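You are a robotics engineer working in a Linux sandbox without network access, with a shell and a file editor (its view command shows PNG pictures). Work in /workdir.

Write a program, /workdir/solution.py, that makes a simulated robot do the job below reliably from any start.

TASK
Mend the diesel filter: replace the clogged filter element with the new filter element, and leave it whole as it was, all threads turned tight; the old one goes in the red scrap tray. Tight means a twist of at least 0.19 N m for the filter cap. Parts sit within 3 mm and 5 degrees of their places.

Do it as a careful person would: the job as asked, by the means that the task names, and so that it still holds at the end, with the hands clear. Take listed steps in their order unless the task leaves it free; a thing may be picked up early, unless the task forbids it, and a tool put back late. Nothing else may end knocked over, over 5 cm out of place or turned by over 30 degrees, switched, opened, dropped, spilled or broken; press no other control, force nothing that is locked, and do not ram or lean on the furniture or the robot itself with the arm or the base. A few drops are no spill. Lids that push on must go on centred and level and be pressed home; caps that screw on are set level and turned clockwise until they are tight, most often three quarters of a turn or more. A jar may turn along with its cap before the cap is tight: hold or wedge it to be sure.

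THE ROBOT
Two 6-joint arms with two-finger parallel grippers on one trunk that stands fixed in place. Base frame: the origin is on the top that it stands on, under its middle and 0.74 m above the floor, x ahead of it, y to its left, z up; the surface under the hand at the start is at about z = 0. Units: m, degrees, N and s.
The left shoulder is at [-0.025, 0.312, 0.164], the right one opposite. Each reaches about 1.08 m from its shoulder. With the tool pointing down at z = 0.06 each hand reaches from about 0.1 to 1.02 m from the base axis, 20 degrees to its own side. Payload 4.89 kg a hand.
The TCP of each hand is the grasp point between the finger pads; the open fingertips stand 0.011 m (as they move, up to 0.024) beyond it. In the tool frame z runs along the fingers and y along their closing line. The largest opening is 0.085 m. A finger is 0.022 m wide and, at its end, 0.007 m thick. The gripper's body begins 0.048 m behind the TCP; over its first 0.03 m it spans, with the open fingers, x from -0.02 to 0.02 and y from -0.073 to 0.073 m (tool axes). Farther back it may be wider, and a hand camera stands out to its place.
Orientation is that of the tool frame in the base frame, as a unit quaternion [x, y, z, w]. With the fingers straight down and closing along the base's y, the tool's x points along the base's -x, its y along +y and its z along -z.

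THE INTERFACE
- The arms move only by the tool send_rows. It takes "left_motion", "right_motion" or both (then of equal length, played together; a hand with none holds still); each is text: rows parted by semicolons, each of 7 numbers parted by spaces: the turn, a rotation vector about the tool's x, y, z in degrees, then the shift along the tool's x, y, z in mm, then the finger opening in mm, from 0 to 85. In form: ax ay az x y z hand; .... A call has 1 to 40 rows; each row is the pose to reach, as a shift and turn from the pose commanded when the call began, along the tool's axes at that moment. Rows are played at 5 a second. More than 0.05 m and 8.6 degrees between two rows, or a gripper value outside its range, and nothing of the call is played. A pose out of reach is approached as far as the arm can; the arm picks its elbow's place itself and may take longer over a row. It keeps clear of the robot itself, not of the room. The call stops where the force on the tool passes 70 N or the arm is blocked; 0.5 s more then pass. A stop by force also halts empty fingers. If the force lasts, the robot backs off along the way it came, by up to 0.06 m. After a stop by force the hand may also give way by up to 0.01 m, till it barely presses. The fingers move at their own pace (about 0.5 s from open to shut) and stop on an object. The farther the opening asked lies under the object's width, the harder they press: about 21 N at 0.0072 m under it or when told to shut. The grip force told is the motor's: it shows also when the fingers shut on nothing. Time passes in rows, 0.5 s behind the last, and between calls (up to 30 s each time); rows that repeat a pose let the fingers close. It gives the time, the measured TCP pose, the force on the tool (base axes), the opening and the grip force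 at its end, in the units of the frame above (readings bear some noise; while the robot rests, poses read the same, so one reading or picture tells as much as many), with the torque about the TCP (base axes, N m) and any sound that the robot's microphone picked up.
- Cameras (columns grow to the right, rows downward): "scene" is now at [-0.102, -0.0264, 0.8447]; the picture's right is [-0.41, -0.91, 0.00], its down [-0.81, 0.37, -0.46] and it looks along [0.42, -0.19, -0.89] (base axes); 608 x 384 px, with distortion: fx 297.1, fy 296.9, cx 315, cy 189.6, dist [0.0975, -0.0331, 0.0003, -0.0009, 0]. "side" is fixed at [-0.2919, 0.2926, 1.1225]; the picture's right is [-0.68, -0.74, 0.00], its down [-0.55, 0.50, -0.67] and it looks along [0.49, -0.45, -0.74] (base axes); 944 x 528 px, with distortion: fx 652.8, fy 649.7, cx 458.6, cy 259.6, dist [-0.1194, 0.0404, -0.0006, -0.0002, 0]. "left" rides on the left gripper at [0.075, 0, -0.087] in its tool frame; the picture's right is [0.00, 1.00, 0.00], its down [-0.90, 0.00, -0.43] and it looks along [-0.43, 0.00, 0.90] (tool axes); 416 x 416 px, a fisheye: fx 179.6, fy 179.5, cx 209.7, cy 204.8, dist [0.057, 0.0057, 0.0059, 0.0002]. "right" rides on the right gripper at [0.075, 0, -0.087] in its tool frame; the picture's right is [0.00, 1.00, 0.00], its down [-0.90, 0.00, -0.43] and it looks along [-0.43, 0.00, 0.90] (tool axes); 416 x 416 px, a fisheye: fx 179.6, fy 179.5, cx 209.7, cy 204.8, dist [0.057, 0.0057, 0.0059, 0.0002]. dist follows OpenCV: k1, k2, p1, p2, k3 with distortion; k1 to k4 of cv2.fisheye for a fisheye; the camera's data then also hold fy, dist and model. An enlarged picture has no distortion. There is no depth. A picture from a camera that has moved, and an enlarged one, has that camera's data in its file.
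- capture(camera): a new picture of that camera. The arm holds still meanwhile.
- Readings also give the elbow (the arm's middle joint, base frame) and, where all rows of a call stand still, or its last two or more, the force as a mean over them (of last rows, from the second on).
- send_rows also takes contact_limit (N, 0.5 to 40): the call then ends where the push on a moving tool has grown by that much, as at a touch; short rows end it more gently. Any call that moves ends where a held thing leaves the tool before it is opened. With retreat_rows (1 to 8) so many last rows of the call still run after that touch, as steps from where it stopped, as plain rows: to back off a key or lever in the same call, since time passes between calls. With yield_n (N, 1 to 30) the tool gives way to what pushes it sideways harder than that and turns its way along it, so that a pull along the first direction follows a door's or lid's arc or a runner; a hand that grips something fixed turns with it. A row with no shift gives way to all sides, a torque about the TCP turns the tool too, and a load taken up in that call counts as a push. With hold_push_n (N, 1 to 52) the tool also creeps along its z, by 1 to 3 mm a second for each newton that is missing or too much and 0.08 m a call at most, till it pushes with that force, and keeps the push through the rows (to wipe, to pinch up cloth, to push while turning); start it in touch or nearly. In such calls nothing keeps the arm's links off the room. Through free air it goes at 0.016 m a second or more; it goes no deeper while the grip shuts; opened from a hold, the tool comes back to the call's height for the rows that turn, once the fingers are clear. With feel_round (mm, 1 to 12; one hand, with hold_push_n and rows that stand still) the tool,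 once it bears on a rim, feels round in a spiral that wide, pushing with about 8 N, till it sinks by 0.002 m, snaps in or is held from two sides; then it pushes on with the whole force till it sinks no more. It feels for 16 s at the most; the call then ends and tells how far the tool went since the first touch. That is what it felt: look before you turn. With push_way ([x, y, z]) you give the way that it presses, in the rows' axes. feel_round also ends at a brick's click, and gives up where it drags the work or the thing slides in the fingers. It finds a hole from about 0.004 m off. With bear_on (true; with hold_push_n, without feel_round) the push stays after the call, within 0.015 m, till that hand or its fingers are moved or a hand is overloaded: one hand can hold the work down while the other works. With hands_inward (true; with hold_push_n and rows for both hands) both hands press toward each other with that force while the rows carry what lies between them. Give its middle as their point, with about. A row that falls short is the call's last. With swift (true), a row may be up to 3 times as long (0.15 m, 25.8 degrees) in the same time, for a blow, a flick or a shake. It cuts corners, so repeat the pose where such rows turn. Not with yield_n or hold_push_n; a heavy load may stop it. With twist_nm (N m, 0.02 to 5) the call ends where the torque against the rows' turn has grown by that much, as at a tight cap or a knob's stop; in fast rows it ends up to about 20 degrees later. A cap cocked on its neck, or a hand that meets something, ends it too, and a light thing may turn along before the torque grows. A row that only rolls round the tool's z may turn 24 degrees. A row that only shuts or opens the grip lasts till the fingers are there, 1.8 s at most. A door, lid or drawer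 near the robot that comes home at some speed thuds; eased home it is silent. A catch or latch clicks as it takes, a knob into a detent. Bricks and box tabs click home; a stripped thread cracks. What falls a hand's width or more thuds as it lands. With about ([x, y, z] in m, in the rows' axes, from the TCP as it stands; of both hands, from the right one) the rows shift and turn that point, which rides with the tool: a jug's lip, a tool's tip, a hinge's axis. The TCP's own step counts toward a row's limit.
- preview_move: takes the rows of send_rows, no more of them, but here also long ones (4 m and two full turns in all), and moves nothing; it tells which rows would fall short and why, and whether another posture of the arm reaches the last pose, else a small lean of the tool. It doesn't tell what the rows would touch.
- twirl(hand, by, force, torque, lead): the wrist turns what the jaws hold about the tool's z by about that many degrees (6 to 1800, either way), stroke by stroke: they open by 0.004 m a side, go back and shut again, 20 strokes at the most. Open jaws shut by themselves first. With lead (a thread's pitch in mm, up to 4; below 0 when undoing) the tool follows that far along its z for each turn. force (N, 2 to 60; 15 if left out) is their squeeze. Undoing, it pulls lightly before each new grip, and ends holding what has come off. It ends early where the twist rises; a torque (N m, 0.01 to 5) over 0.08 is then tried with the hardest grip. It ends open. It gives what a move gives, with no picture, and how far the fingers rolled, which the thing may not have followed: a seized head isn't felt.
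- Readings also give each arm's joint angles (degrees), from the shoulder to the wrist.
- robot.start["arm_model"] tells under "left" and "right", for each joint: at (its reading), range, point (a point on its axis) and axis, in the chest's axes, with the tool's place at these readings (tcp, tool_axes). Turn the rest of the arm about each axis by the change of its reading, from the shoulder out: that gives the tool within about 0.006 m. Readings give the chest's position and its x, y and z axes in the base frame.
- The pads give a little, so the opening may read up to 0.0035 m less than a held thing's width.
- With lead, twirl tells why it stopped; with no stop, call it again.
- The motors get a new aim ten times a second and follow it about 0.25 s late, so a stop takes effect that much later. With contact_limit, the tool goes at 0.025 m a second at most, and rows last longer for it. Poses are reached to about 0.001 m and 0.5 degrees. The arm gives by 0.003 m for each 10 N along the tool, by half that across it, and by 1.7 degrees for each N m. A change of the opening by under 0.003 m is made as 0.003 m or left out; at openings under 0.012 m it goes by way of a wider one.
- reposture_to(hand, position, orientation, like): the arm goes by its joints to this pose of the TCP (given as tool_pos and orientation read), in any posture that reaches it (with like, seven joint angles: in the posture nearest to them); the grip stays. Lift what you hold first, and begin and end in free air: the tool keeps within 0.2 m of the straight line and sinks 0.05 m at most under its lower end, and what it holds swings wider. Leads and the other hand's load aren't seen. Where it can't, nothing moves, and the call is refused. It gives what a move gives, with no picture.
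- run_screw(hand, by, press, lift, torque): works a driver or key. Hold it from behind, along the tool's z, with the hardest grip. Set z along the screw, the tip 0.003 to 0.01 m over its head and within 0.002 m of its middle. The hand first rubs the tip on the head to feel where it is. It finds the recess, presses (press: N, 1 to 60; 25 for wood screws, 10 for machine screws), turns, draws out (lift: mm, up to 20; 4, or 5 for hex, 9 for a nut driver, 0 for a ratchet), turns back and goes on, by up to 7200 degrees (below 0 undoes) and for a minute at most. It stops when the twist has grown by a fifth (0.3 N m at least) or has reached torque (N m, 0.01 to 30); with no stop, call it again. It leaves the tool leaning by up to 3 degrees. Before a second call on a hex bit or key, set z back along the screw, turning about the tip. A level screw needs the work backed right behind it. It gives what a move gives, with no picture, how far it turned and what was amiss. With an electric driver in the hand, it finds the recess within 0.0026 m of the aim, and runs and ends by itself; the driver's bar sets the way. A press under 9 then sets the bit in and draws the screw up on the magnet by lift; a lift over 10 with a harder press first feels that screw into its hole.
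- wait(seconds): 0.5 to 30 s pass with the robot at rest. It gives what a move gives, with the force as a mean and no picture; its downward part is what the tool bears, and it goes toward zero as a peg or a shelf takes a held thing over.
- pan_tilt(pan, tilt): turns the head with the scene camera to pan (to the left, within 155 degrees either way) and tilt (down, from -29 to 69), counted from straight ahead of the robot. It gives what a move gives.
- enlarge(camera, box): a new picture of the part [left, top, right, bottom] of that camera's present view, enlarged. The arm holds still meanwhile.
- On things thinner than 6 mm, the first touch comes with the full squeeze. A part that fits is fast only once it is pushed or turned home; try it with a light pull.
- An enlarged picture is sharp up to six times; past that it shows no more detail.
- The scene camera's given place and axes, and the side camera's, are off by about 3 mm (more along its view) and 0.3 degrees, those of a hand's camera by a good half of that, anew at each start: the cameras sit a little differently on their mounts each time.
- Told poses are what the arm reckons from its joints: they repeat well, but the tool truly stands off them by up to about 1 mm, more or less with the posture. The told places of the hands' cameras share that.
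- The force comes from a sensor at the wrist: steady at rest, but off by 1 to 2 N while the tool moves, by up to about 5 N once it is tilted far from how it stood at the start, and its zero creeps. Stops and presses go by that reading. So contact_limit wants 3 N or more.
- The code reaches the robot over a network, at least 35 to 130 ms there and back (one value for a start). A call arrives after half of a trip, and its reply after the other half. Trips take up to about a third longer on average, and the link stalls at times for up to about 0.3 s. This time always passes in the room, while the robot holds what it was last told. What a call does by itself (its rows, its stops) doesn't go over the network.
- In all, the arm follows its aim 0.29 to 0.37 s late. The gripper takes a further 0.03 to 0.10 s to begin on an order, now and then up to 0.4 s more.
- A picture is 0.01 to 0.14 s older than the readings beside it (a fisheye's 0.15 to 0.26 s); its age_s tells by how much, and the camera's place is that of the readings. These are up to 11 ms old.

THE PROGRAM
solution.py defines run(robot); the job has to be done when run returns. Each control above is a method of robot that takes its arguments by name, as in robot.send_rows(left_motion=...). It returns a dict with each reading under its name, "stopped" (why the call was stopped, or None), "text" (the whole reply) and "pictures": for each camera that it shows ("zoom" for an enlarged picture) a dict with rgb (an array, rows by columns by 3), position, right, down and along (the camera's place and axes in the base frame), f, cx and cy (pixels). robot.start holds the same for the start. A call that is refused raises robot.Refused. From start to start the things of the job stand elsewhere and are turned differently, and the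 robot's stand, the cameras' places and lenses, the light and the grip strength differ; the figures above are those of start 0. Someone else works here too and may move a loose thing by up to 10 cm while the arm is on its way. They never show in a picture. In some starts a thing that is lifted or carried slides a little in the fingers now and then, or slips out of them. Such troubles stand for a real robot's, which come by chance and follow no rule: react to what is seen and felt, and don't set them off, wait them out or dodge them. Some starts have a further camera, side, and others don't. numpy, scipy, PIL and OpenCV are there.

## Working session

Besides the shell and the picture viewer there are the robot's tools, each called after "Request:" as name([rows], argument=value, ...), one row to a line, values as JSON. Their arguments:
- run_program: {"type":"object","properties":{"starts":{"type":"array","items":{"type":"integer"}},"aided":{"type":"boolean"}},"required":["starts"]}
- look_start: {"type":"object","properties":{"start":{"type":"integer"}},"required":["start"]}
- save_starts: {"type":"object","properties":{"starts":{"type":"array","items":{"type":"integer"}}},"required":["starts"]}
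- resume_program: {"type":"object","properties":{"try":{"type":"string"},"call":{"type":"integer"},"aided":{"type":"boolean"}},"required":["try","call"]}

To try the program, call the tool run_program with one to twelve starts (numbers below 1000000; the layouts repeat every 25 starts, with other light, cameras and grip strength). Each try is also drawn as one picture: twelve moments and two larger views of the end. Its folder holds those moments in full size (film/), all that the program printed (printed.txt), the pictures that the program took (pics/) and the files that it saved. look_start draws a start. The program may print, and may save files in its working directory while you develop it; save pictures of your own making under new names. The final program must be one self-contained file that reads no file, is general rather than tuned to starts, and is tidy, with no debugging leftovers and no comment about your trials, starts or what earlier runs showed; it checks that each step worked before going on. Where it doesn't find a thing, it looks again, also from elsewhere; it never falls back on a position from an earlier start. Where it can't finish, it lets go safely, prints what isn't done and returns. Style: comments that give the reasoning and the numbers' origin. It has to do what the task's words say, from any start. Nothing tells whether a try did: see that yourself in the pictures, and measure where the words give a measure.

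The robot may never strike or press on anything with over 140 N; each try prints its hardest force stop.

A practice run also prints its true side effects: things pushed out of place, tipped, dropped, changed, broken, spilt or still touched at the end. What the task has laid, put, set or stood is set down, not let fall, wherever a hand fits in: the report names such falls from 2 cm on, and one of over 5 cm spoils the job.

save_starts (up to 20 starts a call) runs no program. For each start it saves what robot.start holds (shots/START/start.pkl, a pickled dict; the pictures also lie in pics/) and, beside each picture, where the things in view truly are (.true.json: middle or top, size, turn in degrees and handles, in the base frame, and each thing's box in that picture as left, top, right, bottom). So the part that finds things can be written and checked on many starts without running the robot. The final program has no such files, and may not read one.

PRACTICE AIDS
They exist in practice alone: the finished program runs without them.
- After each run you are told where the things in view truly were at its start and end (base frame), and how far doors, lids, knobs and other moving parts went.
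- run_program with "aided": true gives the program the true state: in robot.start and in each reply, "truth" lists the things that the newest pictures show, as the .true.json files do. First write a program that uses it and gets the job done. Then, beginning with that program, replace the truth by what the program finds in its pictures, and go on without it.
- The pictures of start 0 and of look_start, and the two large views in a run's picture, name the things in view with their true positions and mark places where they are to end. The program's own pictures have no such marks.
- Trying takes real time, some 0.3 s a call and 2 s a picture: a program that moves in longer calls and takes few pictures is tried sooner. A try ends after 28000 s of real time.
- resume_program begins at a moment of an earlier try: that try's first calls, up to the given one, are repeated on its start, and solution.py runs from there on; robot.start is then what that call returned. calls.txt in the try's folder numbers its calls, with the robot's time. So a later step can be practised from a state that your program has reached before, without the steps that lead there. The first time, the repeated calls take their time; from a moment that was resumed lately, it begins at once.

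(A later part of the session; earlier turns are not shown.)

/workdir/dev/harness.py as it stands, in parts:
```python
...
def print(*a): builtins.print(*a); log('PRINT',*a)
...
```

View /workdir/runs/035_start103/film.png

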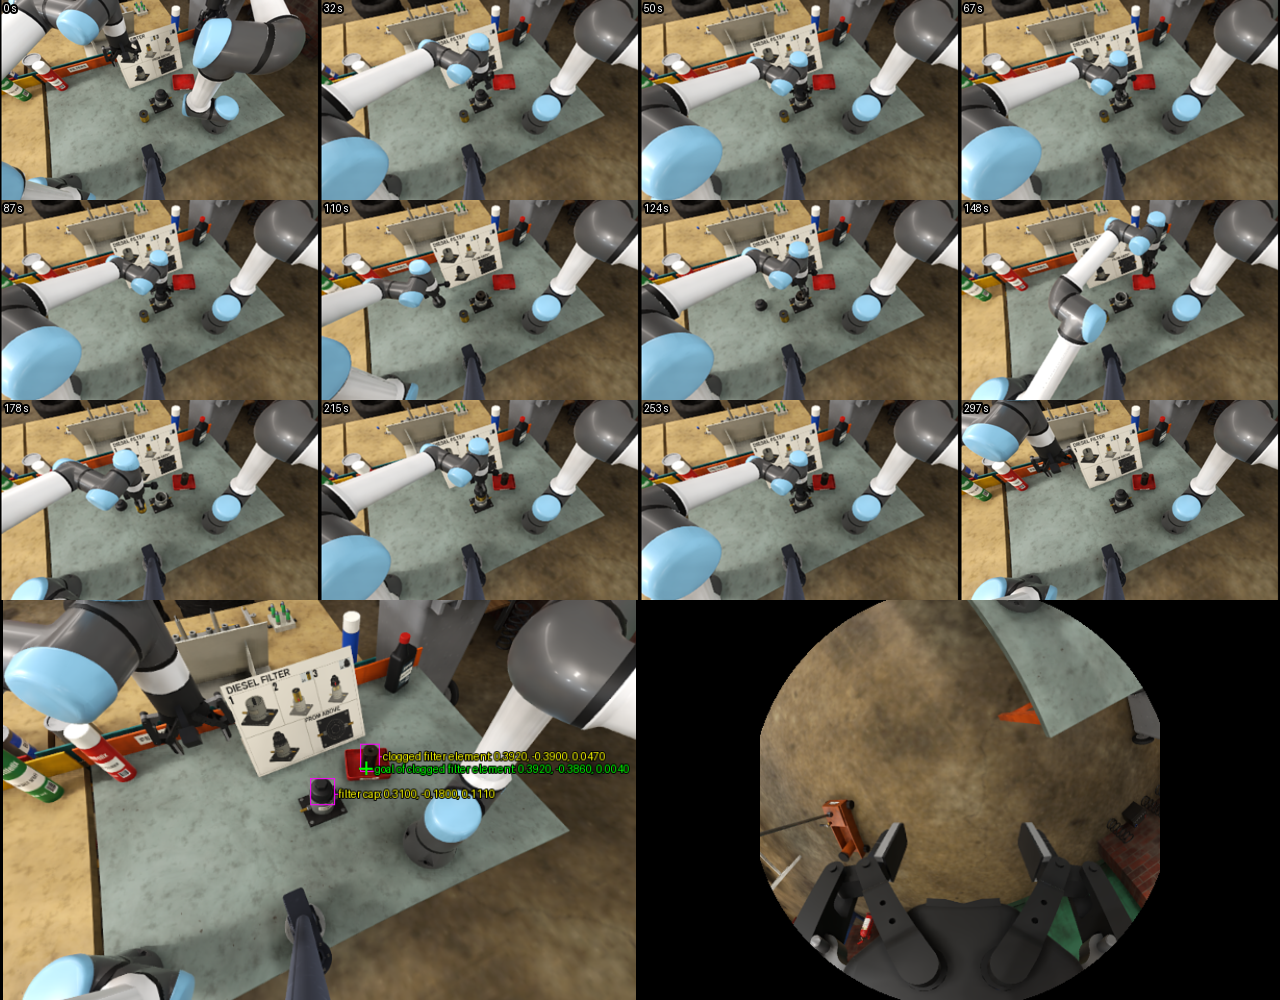

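View /workdir/runs/035_start115/film.png

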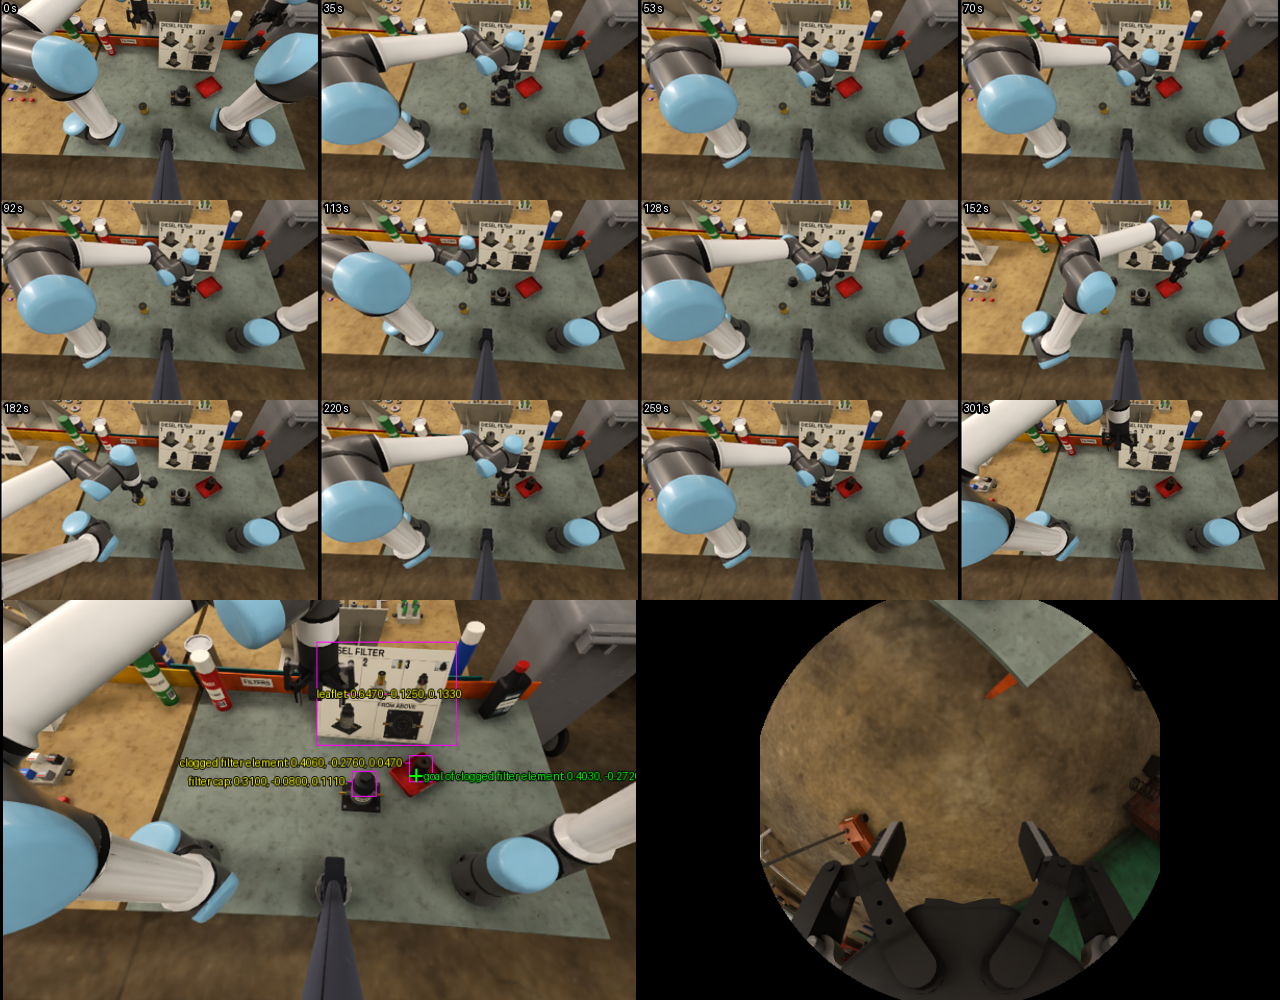

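```bash
cd /workdir && python3 - <<'E'
from PIL import Image, ImageDraw
import glob,os
rows=[]
for s in (23,103,115):
    fs=sorted(glob.glob(f'runs/035_start{s}/pics/*_zoom.png'))
    print(s,[os.path.basename(f)[:3] for f in fs])
    rows.append((s,fs))
W=160
n=max(len(f) for _,f in rows)
cols=10
im=Image.new('RGB',(W*cols,W*2*3+W*0),(0,0,0))
d=ImageDraw.Draw(im)
for r,(s,fs) in enumerate(rows):
    for i,f in enumerate(fs[-20:]):
        x,y=(i%cols)*W,(r*2+i//cols)*W
        im.paste(Image.open(f).convert('RGB').resize((W,W)),(x,y))
        d.text((x+2,y+2),f'{s}:{os.path.basename(f)[:3]}',fill=(255,0,0))
os.makedirs('view',exist_ok=True)
im.save('view/slips035.png')
E
for s in 103 115; do echo $s; sed -n 50,75p runs/035_start$s/calls.txt | tr '\n' ';'; echo; done
```

```text
23 ['012', '016', '018', '053', '056', '066', '069', '075', '079', '088', '095', '101', '103', '111', '114', '125', '131', '133', '140', '182']
103 ['012', '016', '018', '053', '056', '066', '069', '078', '084', '089', '097', '102', '108', '110', '118', '121', '127', '130', '136', '179']
115 ['012', '016', '018', '053', '056', '066', '069', '078', '084', '089', '097', '102', '108', '110', '118', '121', '127', '130', '137', '174']
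103
50 121.0 s enlarge;51 124.1 s send_rows;52 124.1 s enlarge;53 125.8 s send_rows;54 128.1 s send_rows;55 129.8 s send_rows;56 132.0 s send_rows;57 133.7 s send_rows;58 134.7 s send_rows;59 136.1 s send_rows;60 136.1 s enlarge;61 137.8 s send_rows;62 140.1 s send_rows;63 141.8 s send_rows;64 144.3 s send_rows;65 144.4 s enlarge;66 147.8 s send_rows;67 147.8 s capture;68 150.8 s send_rows;69 150.8 s enlarge;70 152.9 s send_rows;71 156.0 s send_rows;72 157.5 s send_rows;73 159.3 s send_rows;74 160.4 s send_rows;75 160.5 s capture;
115
50 124.7 s enlarge;51 127.7 s send_rows;52 127.7 s enlarge;53 129.4 s send_rows;54 131.8 s send_rows;55 133.6 s send_rows;56 135.3 s send_rows;57 137.1 s send_rows;58 138.3 s send_rows;59 139.8 s send_rows;60 140.0 s enlarge;61 141.8 s send_rows;62 144.2 s send_rows;63 146.0 s send_rows;64 148.5 s send_rows;65 148.6 s enlarge;66 152.1 s send_rows;67 152.2 s capture;68 155.1 s send_rows;69 155.1 s enlarge;70 157.1 s send_rows;71 160.3 s send_rows;72 162.1 s send_rows;73 163.9 s send_rows;74 165.1 s send_rows;75 165.2 s capture;
```

Request:
run_program(starts=[201,302,404,505,607,708,810,911,1013,1114,1216,1317], aided=false)

```text
start 201: the program ran to its end; ended at 279 s after 139 calls; force stops 0; side effects: none; picture: runs/036_start201/film.png
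truly, at the start (base frame, m): new filter element middle [0.249, 0.074, 0.043], turned -17.0 degrees; filter cap middle [0.31, -0.08, 0.111], turned -90.0 degrees; red scrap tray top [0.424, -0.291, 0.004], turned -100.0 degrees; leaflet middle [0.617, -0.003, 0.133], turned -88.0 degrees; sealed diesel additive bottle middle [0.7, -0.58, 0.11], turned -70.0 degrees; scrap tray middle [0.424, -0.291, 0.013], turned -100.0 degrees; silicone can middle [0.88, -0.45, 0.108], turned 69.0 degrees
truly, at the end (base frame, m): new filter element middle [0.309, -0.081, 0.073], turned -16.0 degrees; filter cap middle [0.31, -0.08, 0.111], turned 37.0 degrees; clogged filter element middle [0.422, -0.295, 0.047], turned -94.0 degrees; red scrap tray top [0.424, -0.291, 0.004], turned -100.0 degrees; leaflet middle [0.617, -0.003, 0.133], turned -88.0 degrees
The cap is home, tightened with 0.33 N m.
The filter is mended.

start 302: the program ran to its end; ended at 313 s after 168 calls; force stops 0; side effects: none; picture: runs/036_start302/film.png
truly, at the start (base frame, m): new filter element middle [0.227, -0.024, 0.043], turned -21.0 degrees; filter cap middle [0.31, -0.18, 0.111], turned -90.0 degrees; red scrap tray top [0.301, -0.402, 0.004], turned -58.0 degrees; sealed diesel additive bottle middle [0.7, -0.68, 0.11], turned -70.0 degrees; scrap tray middle [0.301, -0.402, 0.013], turned -58.0 degrees; leaflet middle [0.588, -0.252, 0.133], turned -71.0 degrees
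truly, at the end (base frame, m): new filter element middle [0.31, -0.18, 0.073], turned -18.0 degrees; filter cap middle [0.31, -0.18, 0.111], turned 35.0 degrees; clogged filter element middle [0.299, -0.404, 0.047], turned -106.0 degrees; red scrap tray top [0.301, -0.402, 0.004], turned -58.0 degrees
Trying again: the clogged element is not in the fingers.
The cap is home, tightened with 0.34 N m.
The filter is mended.

start 404: the program ran to its end; ended at 283 s after 143 calls; force stops 0; side effects: none; picture: runs/036_start404/film.png
truly, at the start (base frame, m): new filter element middle [0.237, 0.093, 0.043], turned -14.0 degrees; filter cap middle [0.31, -0.18, 0.111], turned -90.0 degrees; red scrap tray top [0.336, -0.394, 0.004], turned -56.0 degrees; leaflet middle [0.556, -0.277, 0.133], turned -86.0 degrees; scrap tray middle [0.336, -0.394, 0.013], turned -56.0 degrees; sealed diesel additive bottle middle [0.7, -0.68, 0.11], turned -70.0 degrees; brake cleaner can middle [0.69, 0.37, 0.108], turned -112.0 degrees
truly, at the end (base frame, m): new filter element middle [0.31, -0.181, 0.073], turned -9.0 degrees; filter cap middle [0.31, -0.18, 0.111], turned 42.0 degrees; clogged filter element middle [0.336, -0.396, 0.047], turned -97.0 degrees; red scrap tray top [0.336, -0.394, 0.004], turned -56.0 degrees
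The cap is home, tightened with 0.33 N m.
The filter is mended.

start 505: the program ran to its end; ended at 277 s after 146 calls; force stops 0; side effects: none; picture: runs/036_start505/film.png
truly, at the start (base frame, m): new filter element middle [0.089, -0.033, 0.043], turned -173.0 degrees; filter cap middle [0.31, -0.08, 0.111], turned -90.0 degrees; red scrap tray top [0.209, -0.284, 0.004], turned -82.0 degrees; leaflet middle [0.598, -0.06, 0.133], turned -100.0 degrees; sealed diesel additive bottle middle [0.7, -0.58, 0.11], turned -70.0 degrees; scrap tray middle [0.209, -0.284, 0.013], turned -82.0 degrees
truly, at the end (base frame, m): new filter element middle [0.31, -0.08, 0.073], turned -171.0 degrees; filter cap middle [0.31, -0.08, 0.111], turned 29.0 degrees; clogged filter element middle [0.208, -0.288, 0.047], turned -109.0 degrees; red scrap tray top [0.209, -0.284, 0.004], turned -82.0 degrees; leaflet middle [0.598, -0.06, 0.133], turned -100.0 degrees
The cap is home, tightened with 0.33 N m.
The filter is mended.

start 607: the program ran to its end; ended at 284 s after 146 calls; force stops 0; side effects: none; picture: runs/036_start607/film.png
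truly, at the start (base frame, m): new filter element middle [0.222, -0.002, 0.043], turned 50.0 degrees; filter cap middle [0.21, -0.18, 0.111], turned -90.0 degrees; red scrap tray top [0.305, -0.368, 0.004], turned -69.0 degrees; leaflet middle [0.529, -0.262, 0.133], turned -84.0 degrees; scrap tray middle [0.305, -0.368, 0.013], turned -69.0 degrees; sealed diesel additive bottle middle [0.6, -0.68, 0.11], turned -70.0 degrees; silicone can middle [0.78, -0.55, 0.108], turned 69.0 degrees
truly, at the end (base frame, m): new filter element middle [0.21, -0.181, 0.073], turned 49.0 degrees; filter cap middle [0.21, -0.18, 0.111], turned 37.0 degrees; clogged filter element middle [0.306, -0.371, 0.047], turned -90.0 degrees; red scrap tray top [0.305, -0.368, 0.004], turned -69.0 degrees
The cap is home, tightened with 0.33 N m.
The filter is mended.

start 708: the program ran to its end; ended at 415 s after 195 calls; force stops 0; side effects: none; picture: runs/036_start708/film.png
truly, at the start (base frame, m): new filter element middle [0.237, -0.046, 0.043], turned 90.0 degrees; filter cap middle [0.31, -0.18, 0.111], turned -90.0 degrees; red scrap tray top [0.359, -0.363, 0.004], turned -103.0 degrees; sealed diesel additive bottle middle [0.7, -0.68, 0.11], turned -70.0 degrees; scrap tray middle [0.359, -0.363, 0.013], turned -103.0 degrees; leaflet middle [0.605, -0.224, 0.133], turned -83.0 degrees
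truly, at the end (base frame, m): new filter element middle [0.311, -0.179, 0.073], turned 101.0 degrees; filter cap middle [0.31, -0.18, 0.111], turned -162.0 degrees; clogged filter element middle [0.359, -0.368, 0.047], turned -95.0 degrees; red scrap tray top [0.359, -0.363, 0.004], turned -103.0 degrees
Trying again: the new element is not in the fingers.
Trying again: the filter cap is not in the fingers.
The cap is home, tightened with 0.33 N m.
The filter is mended.

start 810: the program ran to its end; ended at 267 s after 141 calls; force stops 0; side effects: none; picture: runs/036_start810/film.png
truly, at the start (base frame, m): new filter element middle [0.381, 0.193, 0.043], turned 125.0 degrees; filter cap middle [0.31, -0.08, 0.111], turned -90.0 degrees; red scrap tray top [0.347, -0.271, 0.004], turned -124.0 degrees; leaflet middle [0.624, -0.068, 0.133], turned -97.0 degrees; scrap tray middle [0.347, -0.271, 0.013], turned -124.0 degrees; brake cleaner can middle [0.69, 0.47, 0.108], turned -112.0 degrees
truly, at the end (base frame, m): new filter element middle [0.31, -0.08, 0.073], turned 121.0 degrees; filter cap middle [0.31, -0.08, 0.111], turned 36.0 degrees; clogged filter element middle [0.349, -0.273, 0.047], turned -98.0 degrees; red scrap tray top [0.347, -0.271, 0.004], turned -124.0 degrees; leaflet middle [0.624, -0.068, 0.133], turned -97.0 degrees
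The cap is home, tightened with 0.33 N m.
The filter is mended.

start 911: the program ran to its end; ended at 273 s after 140 calls; force stops 0; side effects: none; picture: runs/036_start911/film.png
truly, at the start (base frame, m): new filter element middle [0.421, -0.157, 0.043], turned -161.0 degrees; filter cap middle [0.31, -0.18, 0.111], turned -90.0 degrees; red scrap tray top [0.314, -0.381, 0.004], turned -73.0 degrees; scrap tray middle [0.314, -0.381, 0.013], turned -73.0 degrees; leaflet middle [0.602, -0.243, 0.133], turned -98.0 degrees; sealed diesel additive bottle middle [0.7, -0.68, 0.11], turned -70.0 degrees
truly, at the end (base frame, m): new filter element middle [0.309, -0.181, 0.073], turned -160.0 degrees; filter cap middle [0.31, -0.18, 0.111], turned 36.0 degrees; clogged filter element middle [0.315, -0.386, 0.047], turned -98.0 degrees; red scrap tray top [0.314, -0.381, 0.004], turned -73.0 degrees
The cap is home, tightened with 0.33 N m.
The filter is mended.

start 1013: the program ran to its end; ended at 267 s after 142 calls; force stops 0; side effects: none; picture: runs/036_start1013/film.png
truly, at the start (base frame, m): new filter element middle [0.125, -0.093, 0.043], turned -161.0 degrees; filter cap middle [0.31, -0.08, 0.111], turned -90.0 degrees; red scrap tray top [0.4, -0.31, 0.004], turned -100.0 degrees; leaflet middle [0.638, -0.172, 0.133], turned -94.0 degrees; scrap tray middle [0.4, -0.31, 0.013], turned -100.0 degrees
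truly, at the end (base frame, m): new filter element middle [0.31, -0.08, 0.073], turned -162.0 degrees; filter cap middle [0.31, -0.08, 0.111], turned 33.0 degrees; clogged filter element middle [0.399, -0.313, 0.047], turned -97.0 degrees; red scrap tray top [0.4, -0.31, 0.004], turned -100.0 degrees
The cap is home, tightened with 0.33 N m.
The filter is mended.

start 1114: the program ran to its end; ended at 292 s after 146 calls; force stops 0; side effects: none; picture: runs/036_start1114/film.png
truly, at the start (base frame, m): new filter element middle [0.298, -0.009, 0.043], turned 109.0 degrees; filter cap middle [0.31, -0.18, 0.111], turned -90.0 degrees; red scrap tray top [0.168, -0.27, 0.004], turned -65.0 degrees; leaflet middle [0.526, -0.269, 0.133], turned -99.0 degrees; sealed diesel additive bottle middle [0.7, -0.68, 0.11], turned -70.0 degrees
truly, at the end (base frame, m): new filter element middle [0.31, -0.181, 0.073], turned 108.0 degrees; filter cap middle [0.31, -0.18, 0.111], turned 36.0 degrees; clogged filter element middle [0.189, -0.265, 0.047], turned -103.0 degrees; red scrap tray top [0.168, -0.27, 0.004], turned -65.0 degrees
The cap is home, tightened with 0.35 N m.
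The filter is mended.

start 1216: the program ran to its end; ended at 287 s after 152 calls; force stops 0; side effects: none; picture: runs/036_start1216/film.png
truly, at the start (base frame, m): new filter element middle [0.205, -0.148, 0.043], turned 150.0 degrees; filter cap middle [0.31, -0.18, 0.111], turned -90.0 degrees; red scrap tray top [0.286, -0.436, 0.004], turned -64.0 degrees; leaflet middle [0.493, -0.302, 0.133], turned -92.0 degrees; sealed diesel additive bottle middle [0.7, -0.68, 0.11], turned -70.0 degrees; scrap tray middle [0.286, -0.436, 0.013], turned -64.0 degrees
truly, at the end (base frame, m): new filter element middle [0.31, -0.18, 0.073], turned 153.0 degrees; filter cap middle [0.31, -0.18, 0.111], turned 36.0 degrees; clogged filter element middle [0.286, -0.439, 0.047], turned -101.0 degrees; red scrap tray top [0.286, -0.436, 0.004], turned -64.0 degrees
The cap is home, tightened with 0.33 N m.
The filter is mended.

start 1317: the program ran to its end; ended at 259 s after 136 calls; force stops 0; side effects: none; picture: runs/036_start1317/film.png
truly, at the start (base frame, m): new filter element middle [0.255, -0.087, 0.043], turned -43.0 degrees; filter cap middle [0.31, -0.18, 0.111], turned -90.0 degrees; red scrap tray top [0.278, -0.403, 0.004], turned -126.0 degrees; scrap tray middle [0.278, -0.403, 0.013], turned -126.0 degrees; leaflet middle [0.599, -0.313, 0.133], turned -72.0 degrees
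truly, at the end (base frame, m): new filter element middle [0.31, -0.18, 0.073], turned -43.0 degrees; filter cap middle [0.31, -0.18, 0.111], turned 37.0 degrees; clogged filter element middle [0.279, -0.406, 0.047], turned -101.0 degrees; red scrap tray top [0.278, -0.403, 0.004], turned -126.0 degrees
The cap is home, tightened with 0.33 N m.
The filter is mended.
```

Request:
run_program(starts=[1419,20520,31621,42722,53823,64924,170001,280004,390009,400012,510016,620018], aided=false)

```text
start 1419: the program ran to its end; ended at 279 s after 140 calls; force stops 0; side effects: none; picture: runs/037_start1419/film.png
truly, at the start (base frame, m): new filter element middle [0.142, -0.037, 0.043], turned -135.0 degrees; filter cap middle [0.31, -0.08, 0.111], turned -90.0 degrees; red scrap tray top [0.387, -0.295, 0.004], turned -58.0 degrees; leaflet middle [0.639, 0.016, 0.133], turned -90.0 degrees; sealed diesel additive bottle middle [0.7, -0.58, 0.11], turned -70.0 degrees; scrap tray middle [0.387, -0.295, 0.013], turned -58.0 degrees
truly, at the end (base frame, m): new filter element middle [0.31, -0.08, 0.073], turned -133.0 degrees; filter cap middle [0.31, -0.08, 0.111], turned 38.0 degrees; clogged filter element middle [0.389, -0.3, 0.047], turned -96.0 degrees; red scrap tray top [0.387, -0.295, 0.004], turned -58.0 degrees; leaflet middle [0.639, 0.016, 0.133], turned -90.0 degrees
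The cap is home, tightened with 0.33 N m.
The filter is mended.

start 20520: the program ran to its end; ended at 275 s after 133 calls; force stops 0; side effects: none; picture: runs/037_start20520/film.png
truly, at the start (base frame, m): new filter element middle [0.417, -0.157, 0.043], turned 66.0 degrees; filter cap middle [0.31, -0.08, 0.111], turned -90.0 degrees; red scrap tray top [0.176, -0.181, 0.004], turned -129.0 degrees; leaflet middle [0.602, -0.197, 0.133], turned -101.0 degrees; sealed diesel additive bottle middle [0.7, -0.58, 0.11], turned -70.0 degrees
truly, at the end (base frame, m): new filter element middle [0.31, -0.081, 0.073], turned 67.0 degrees; filter cap middle [0.31, -0.08, 0.111], turned 39.0 degrees; clogged filter element middle [0.174, -0.186, 0.047], turned -108.0 degrees; red scrap tray top [0.176, -0.181, 0.004], turned -129.0 degrees
The cap is home, tightened with 0.33 N m.
The filter is mended.

start 31621: the program ran to its end; ended at 361 s after 177 calls; force stops 0; side effects: none; picture: runs/037_start31621/film.png
truly, at the start (base frame, m): new filter element middle [0.11, -0.077, 0.043], turned -82.0 degrees; filter cap middle [0.31, -0.18, 0.111], turned -90.0 degrees; red scrap tray top [0.211, -0.414, 0.004], turned -82.0 degrees; leaflet middle [0.523, -0.312, 0.133], turned -85.0 degrees; sealed diesel additive bottle middle [0.7, -0.68, 0.11], turned -70.0 degrees; scrap tray middle [0.211, -0.414, 0.013], turned -82.0 degrees
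truly, at the end (base frame, m): new filter element middle [0.31, -0.179, 0.073], turned -106.0 degrees; filter cap middle [0.31, -0.18, 0.111], turned 37.0 degrees; clogged filter element middle [0.226, -0.393, 0.047], turned 56.0 degrees; red scrap tray top [0.211, -0.414, 0.004], turned -82.0 degrees
Trying again: the new element is not in the fingers.
The cap is home, tightened with 0.33 N m.
The filter is mended.

start 42722: the program ran to its end; ended at 274 s after 142 calls; force stops 0; side effects: none; picture: runs/037_start42722/film.png
truly, at the start (base frame, m): new filter element middle [0.463, -0.158, 0.043], turned -4.0 degrees; filter cap middle [0.31, -0.18, 0.111], turned -90.0 degrees; red scrap tray top [0.4, -0.362, 0.004], turned -127.0 degrees; sealed diesel additive bottle middle [0.7, -0.68, 0.11], turned -70.0 degrees; leaflet middle [0.629, -0.124, 0.133], turned -88.0 degrees; scrap tray middle [0.4, -0.362, 0.013], turned -127.0 degrees
truly, at the end (base frame, m): new filter element middle [0.311, -0.181, 0.073], turned -6.0 degrees; filter cap middle [0.31, -0.18, 0.111], turned 41.0 degrees; clogged filter element middle [0.4, -0.366, 0.047], turned -92.0 degrees; red scrap tray top [0.4, -0.362, 0.004], turned -127.0 degrees; leaflet middle [0.629, -0.124, 0.133], turned -88.0 degrees
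The cap is home, tightened with 0.33 N m.
The filter is mended.

start 53823: the program ran to its end; ended at 260 s after 138 calls; force stops 0; side effects: none; picture: runs/037_start53823/film.png
truly, at the start (base frame, m): new filter element middle [0.147, -0.109, 0.043], turned 74.0 degrees; filter cap middle [0.31, -0.18, 0.111], turned -90.0 degrees; red scrap tray top [0.237, -0.393, 0.004], turned -52.0 degrees; sealed diesel additive bottle middle [0.7, -0.68, 0.11], turned -70.0 degrees; scrap tray middle [0.237, -0.393, 0.013], turned -52.0 degrees; leaflet middle [0.569, -0.287, 0.133], turned -75.0 degrees
truly, at the end (base frame, m): new filter element middle [0.31, -0.18, 0.073], turned 74.0 degrees; filter cap middle [0.31, -0.18, 0.111], turned 36.0 degrees; clogged filter element middle [0.247, -0.389, 0.047], turned -103.0 degrees; red scrap tray top [0.237, -0.393, 0.004], turned -52.0 degrees
The cap is home, tightened with 0.33 N m.
The filter is mended.

start 64924: the program ran to its end; ended at 274 s after 141 calls; force stops 0; side effects: none; picture: runs/037_start64924/film.png
truly, at the start (base frame, m): new filter element middle [0.209, 0.044, 0.043], turned 171.0 degrees; filter cap middle [0.31, -0.08, 0.111], turned -90.0 degrees; red scrap tray top [0.384, -0.272, 0.004], turned -62.0 degrees; sealed diesel additive bottle middle [0.7, -0.58, 0.11], turned -70.0 degrees; leaflet middle [0.64, -0.125, 0.133], turned -91.0 degrees; silicone can middle [0.88, -0.45, 0.108], turned 69.0 degrees; scrap tray middle [0.384, -0.272, 0.013], turned -62.0 degrees
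truly, at the end (base frame, m): new filter element middle [0.309, -0.08, 0.073], turned 170.0 degrees; filter cap middle [0.31, -0.08, 0.111], turned 34.0 degrees; clogged filter element middle [0.384, -0.275, 0.047], turned -96.0 degrees; red scrap tray top [0.384, -0.272, 0.004], turned -62.0 degrees; leaflet middle [0.64, -0.125, 0.133], turned -91.0 degrees
The cap is home, tightened with 0.34 N m.
The filter is mended.

start 170001: the program ran to its end; ended at 269 s after 140 calls; force stops 0; side effects: none; picture: runs/037_start170001/film.png
truly, at the start (base frame, m): new filter element middle [0.249, 0.074, 0.043], turned -17.0 degrees; filter cap middle [0.31, -0.08, 0.111], turned -90.0 degrees; red scrap tray top [0.424, -0.291, 0.004], turned -100.0 degrees; leaflet middle [0.617, -0.003, 0.133], turned -88.0 degrees; sealed diesel additive bottle middle [0.7, -0.58, 0.11], turned -70.0 degrees; scrap tray middle [0.424, -0.291, 0.013], turned -100.0 degrees
truly, at the end (base frame, m): new filter element middle [0.31, -0.081, 0.073], turned -15.0 degrees; filter cap middle [0.31, -0.08, 0.111], turned 34.0 degrees; clogged filter element middle [0.423, -0.293, 0.047], turned -94.0 degrees; red scrap tray top [0.424, -0.291, 0.004], turned -100.0 degrees; leaflet middle [0.617, -0.003, 0.133], turned -88.0 degrees
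The cap is home, tightened with 0.33 N m.
The filter is mended.

start 280004: the program ran to its end; ended at 277 s after 149 calls; force stops 0; side effects: none; picture: runs/037_start280004/film.png
truly, at the start (base frame, m): new filter element middle [0.237, 0.093, 0.043], turned -14.0 degrees; filter cap middle [0.31, -0.18, 0.111], turned -90.0 degrees; red scrap tray top [0.336, -0.394, 0.004], turned -56.0 degrees; sealed diesel additive bottle middle [0.7, -0.68, 0.11], turned -70.0 degrees; leaflet middle [0.556, -0.277, 0.133], turned -86.0 degrees; silicone can middle [0.88, -0.55, 0.108], turned 69.0 degrees; scrap tray middle [0.336, -0.394, 0.013], turned -56.0 degrees
truly, at the end (base frame, m): new filter element middle [0.31, -0.18, 0.073], turned -19.0 degrees; filter cap middle [0.31, -0.18, 0.111], turned 35.0 degrees; clogged filter element middle [0.336, -0.398, 0.047], turned -97.0 degrees; red scrap tray top [0.336, -0.394, 0.004], turned -56.0 degrees
The cap is home, tightened with 0.33 N m.
The filter is mended.

start 390009: the program ran to its end; ended at 397 s after 201 calls; force stops 0; side effects: none; picture: runs/037_start390009/film.png
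truly, at the start (base frame, m): new filter element middle [0.243, -0.046, 0.043], turned 33.0 degrees; filter cap middle [0.31, -0.18, 0.111], turned -90.0 degrees; red scrap tray top [0.225, -0.421, 0.004], turned -86.0 degrees; leaflet middle [0.608, -0.273, 0.133], turned -89.0 degrees; scrap tray middle [0.225, -0.421, 0.013], turned -86.0 degrees; sealed diesel additive bottle middle [0.7, -0.68, 0.11], turned -70.0 degrees
truly, at the end (base frame, m): new filter element middle [0.31, -0.181, 0.073], turned 33.0 degrees; filter cap middle [0.31, -0.18, 0.111], turned -28.0 degrees; clogged filter element middle [0.247, -0.406, 0.047], turned -109.0 degrees; red scrap tray top [0.225, -0.421, 0.004], turned -86.0 degrees
Trying again: the clogged element is not in the fingers.
Trying again: the clogged element is not in the fingers.
Trying again: the filter cap is not in the fingers.
Trying again: the filter cap is not in the fingers.
The cap is home, tightened with 0.33 N m.
The filter is mended.

start 400012: the program ran to its end; ended at 287 s after 145 calls; force stops 0; side effects: none; picture: runs/037_start400012/film.png
truly, at the start (base frame, m): new filter element middle [0.193, -0.1, 0.043], turned 65.0 degrees; filter cap middle [0.31, -0.08, 0.111], turned -90.0 degrees; red scrap tray top [0.187, -0.244, 0.004], turned -93.0 degrees; leaflet middle [0.635, -0.13, 0.133], turned -89.0 degrees; sealed diesel additive bottle middle [0.7, -0.58, 0.11], turned -70.0 degrees
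truly, at the end (base frame, m): new filter element middle [0.309, -0.08, 0.073], turned 66.0 degrees; filter cap middle [0.31, -0.08, 0.111], turned 35.0 degrees; clogged filter element middle [0.187, -0.251, 0.047], turned -108.0 degrees; red scrap tray top [0.187, -0.244, 0.004], turned -93.0 degrees; leaflet middle [0.635, -0.13, 0.133], turned -89.0 degrees
Trying again: the filter cap is not in the fingers.
The cap is home, tightened with 0.33 N m.
The filter is mended.

start 510016: the program ran to its end; ended at 276 s after 140 calls; force stops 0; side effects: none; picture: runs/037_start510016/film.png
truly, at the start (base frame, m): new filter element middle [0.205, -0.148, 0.043], turned 150.0 degrees; filter cap middle [0.31, -0.18, 0.111], turned -90.0 degrees; red scrap tray top [0.286, -0.436, 0.004], turned -64.0 degrees; sealed diesel additive bottle middle [0.7, -0.68, 0.11], turned -70.0 degrees; leaflet middle [0.493, -0.302, 0.133], turned -92.0 degrees; scrap tray middle [0.286, -0.436, 0.013], turned -64.0 degrees; silicone can middle [0.88, -0.55, 0.108], turned 69.0 degrees
truly, at the end (base frame, m): new filter element middle [0.31, -0.18, 0.073], turned 147.0 degrees; filter cap middle [0.31, -0.18, 0.111], turned 38.0 degrees; clogged filter element middle [0.295, -0.435, 0.047], turned -105.0 degrees; red scrap tray top [0.286, -0.436, 0.004], turned -64.0 degrees
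The cap is home, tightened with 0.33 N m.
The filter is mended.

start 620018: the program ran to its end; ended at 264 s after 142 calls; force stops 0; side effects: none; picture: runs/037_start620018/film.png
truly, at the start (base frame, m): new filter element middle [0.072, -0.184, 0.043], turned 148.0 degrees; filter cap middle [0.21, -0.18, 0.111], turned -90.0 degrees; red scrap tray top [0.232, -0.375, 0.004], turned -113.0 degrees; sealed diesel additive bottle middle [0.6, -0.68, 0.11], turned -70.0 degrees; leaflet middle [0.537, -0.264, 0.133], turned -87.0 degrees; silicone can middle [0.78, -0.55, 0.108], turned 69.0 degrees; scrap tray middle [0.232, -0.375, 0.013], turned -113.0 degrees
truly, at the end (base frame, m): new filter element middle [0.21, -0.181, 0.073], turned 151.0 degrees; filter cap middle [0.21, -0.18, 0.111], turned 43.0 degrees; clogged filter element middle [0.241, -0.385, 0.047], turned -94.0 degrees; red scrap tray top [0.232, -0.375, 0.004], turned -113.0 degrees
The cap is home, tightened with 0.33 N m.
The filter is mended.
```

```bash
cd /workdir && cat > dev/sheet.py <<'E'
import sys,glob,os
from PIL import Image, ImageDraw
out=sys.argv[1]; W=200; cols=8
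fs=[]
for a in sys.argv[2:]:
    d,n=a.split(':')
    g=sorted(glob.glob(f'runs/{d}/pics/*_zoom.png')+glob.glob(f'runs/{d}/pics/*_left.png'))
    fs+=[(d,f) for f in g[-int(n):]]
im=Image.new('RGB',(W*cols,W*(-(-len(fs)//cols))))
dr=ImageDraw.Draw(im)
for i,(d,f) in enumerate(fs):
    x,y=(i%cols)*W,(i//cols)*W
    im.paste(Image.open(f).convert('RGB').resize((W,W)),(x,y))
    dr.text((x+2,y+2),f'{d[9:]}:{os.path.basename(f)[:3]}',fill=(255,0,0))
im.save(out)
E
python3 dev/sheet.py view/s708.png 036_start708:32; python3 dev/sheet.py view/s390009.png 037_start390009:40
for d in 036_start708 037_start390009 037_start400012; do echo $d; tail -62 runs/$d/calls.txt | awk '{printf "%s:%.1f%s ", $1, $2-p, ($4=="send_rows"?"":"["$4"]"); p=$2}'; echo; done
```

```text
036_start708
134:298.9 135:0.1[enlarge] 136:1.8 137:3.6 138:3.4 139:1.6 140:1.9 141:2.6 142:0.0[capture] 143:1.7[enlarge] 144:1.5 145:4.2 146:1.5 147:3.0 148:0.0[enlarge] 149:3.6 150:0.1[enlarge] 151:1.9 152:3.4 153:1.5 154:2.1 155:1.2 156:0.1[enlarge] 157:1.5 158:3.4 159:3.5 160:1.5 161:4.8 162:1.9 163:4.0 164:1.1 165:1.5 166:4.8 167:1.9 168:4.0 169:1.1 170:1.5 171:5.6 172:1.9 173:4.0 174:1.1 175:1.6 176:3.2 177:0.9 178:0.9 179:1.0 180:0.9 181:0.9 182:1.0 183:0.9 184:0.9 185:1.0 186:0.9 187:1.0 188:0.9 189:0.9 190:1.0 191:1.5 192:2.2 193:1.1 194:0.1[enlarge] 195:3.8 
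037_start390009
140:281.4 141:3.5 142:3.4 143:1.5 144:1.9 145:2.6 146:0.1[capture] 147:1.8[enlarge] 148:1.7 149:4.2 150:1.7 151:2.9 152:0.1[enlarge] 153:4.0 154:0.1[enlarge] 155:2.2 156:3.4 157:1.5 158:2.2 159:1.1 160:0.1[enlarge] 161:1.7 162:1.9 163:3.6 164:1.7 165:4.7 166:2.0 167:3.7 168:1.1 169:1.6 170:4.7 171:1.9 172:4.0 173:1.1 174:1.7 175:5.2 176:1.7 177:3.9 178:1.1 179:1.6 180:3.1 181:1.1 182:0.9 183:0.9 184:0.9 185:1.0 186:0.9 187:0.9 188:0.9 189:1.0 190:0.9 191:0.9 192:1.0 193:0.9 194:0.9 195:0.9 196:1.0 197:1.5 198:2.1 199:1.2 200:0.1[enlarge] 201:3.8 
037_start400012
84:168.2 85:1.2 86:0.1[enlarge] 87:2.7 88:0.1[capture] 89:2.4[enlarge] 90:1.6 91:4.2 92:1.7 93:1.7 94:3.2 95:1.6 96:0.0[capture] 97:4.0 98:0.1[capture] 99:2.4[enlarge] 100:1.6 101:4.2 102:1.7 103:2.9 104:0.1[enlarge] 105:3.1 106:0.0[enlarge] 107:2.2 108:3.3 109:1.5 110:2.1 111:1.2 112:0.1[enlarge] 113:1.8 114:1.3 115:3.5 116:1.6 117:5.4 118:1.5 119:3.7 120:1.2 121:1.5 122:4.7 123:2.0 124:4.0 125:1.2 126:1.5 127:5.1 128:1.6 129:3.9 130:1.2 131:1.7 132:3.2 133:0.9 134:1.0 135:0.9 136:1.0 137:0.9 138:0.9 139:1.0 140:0.9 141:1.5 142:2.2 143:1.1 144:0.1[enlarge] 145:3.5 
```

View /workdir/view/s708.png

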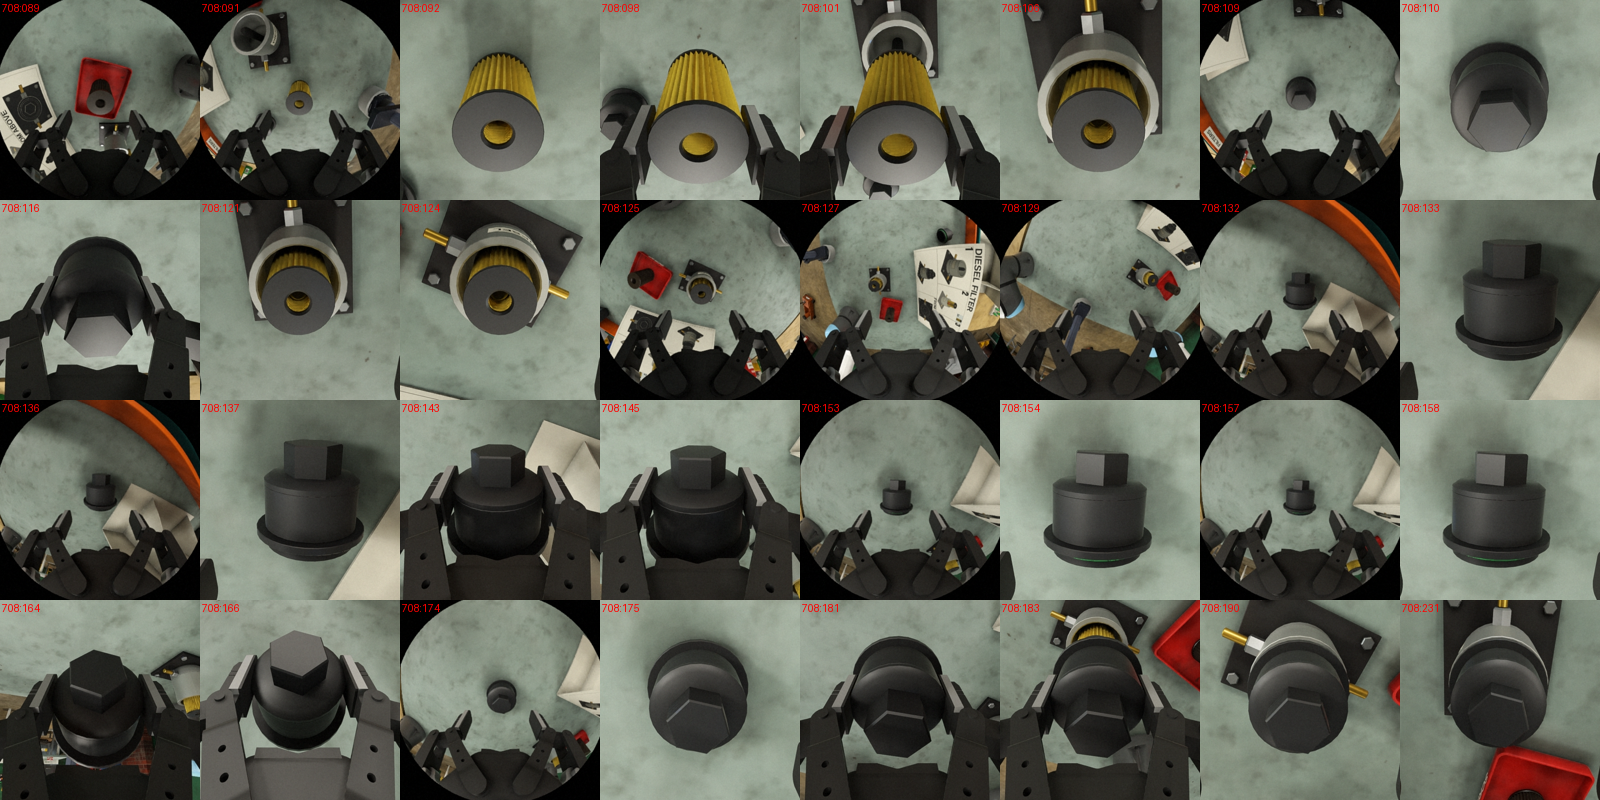

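View /workdir/view/s390009.png

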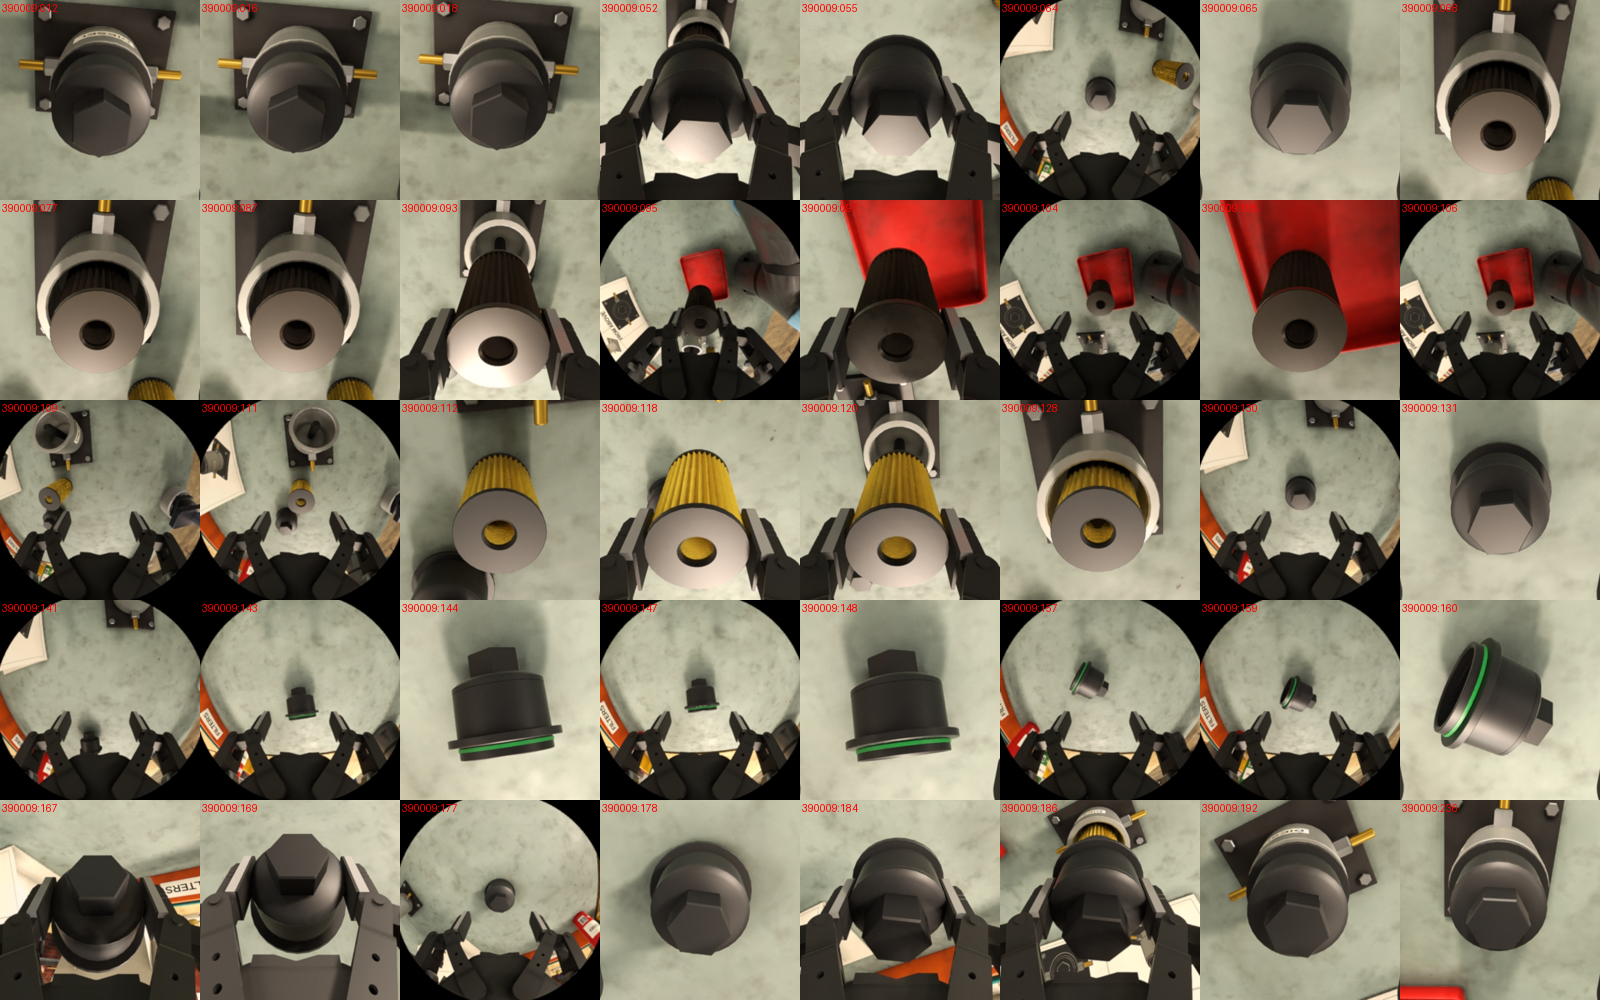

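```bash
cd /workdir && python3 dev/sheet.py view/s302.png 036_start302:32 037_start400012:16; python3 dev/sheet.py view/s31621.png 037_start31621:32; cmp solution.py runs/037_start620018/solution.py && echo "solution.py is the tested file"
```

```text
solution.py is the tested file
```

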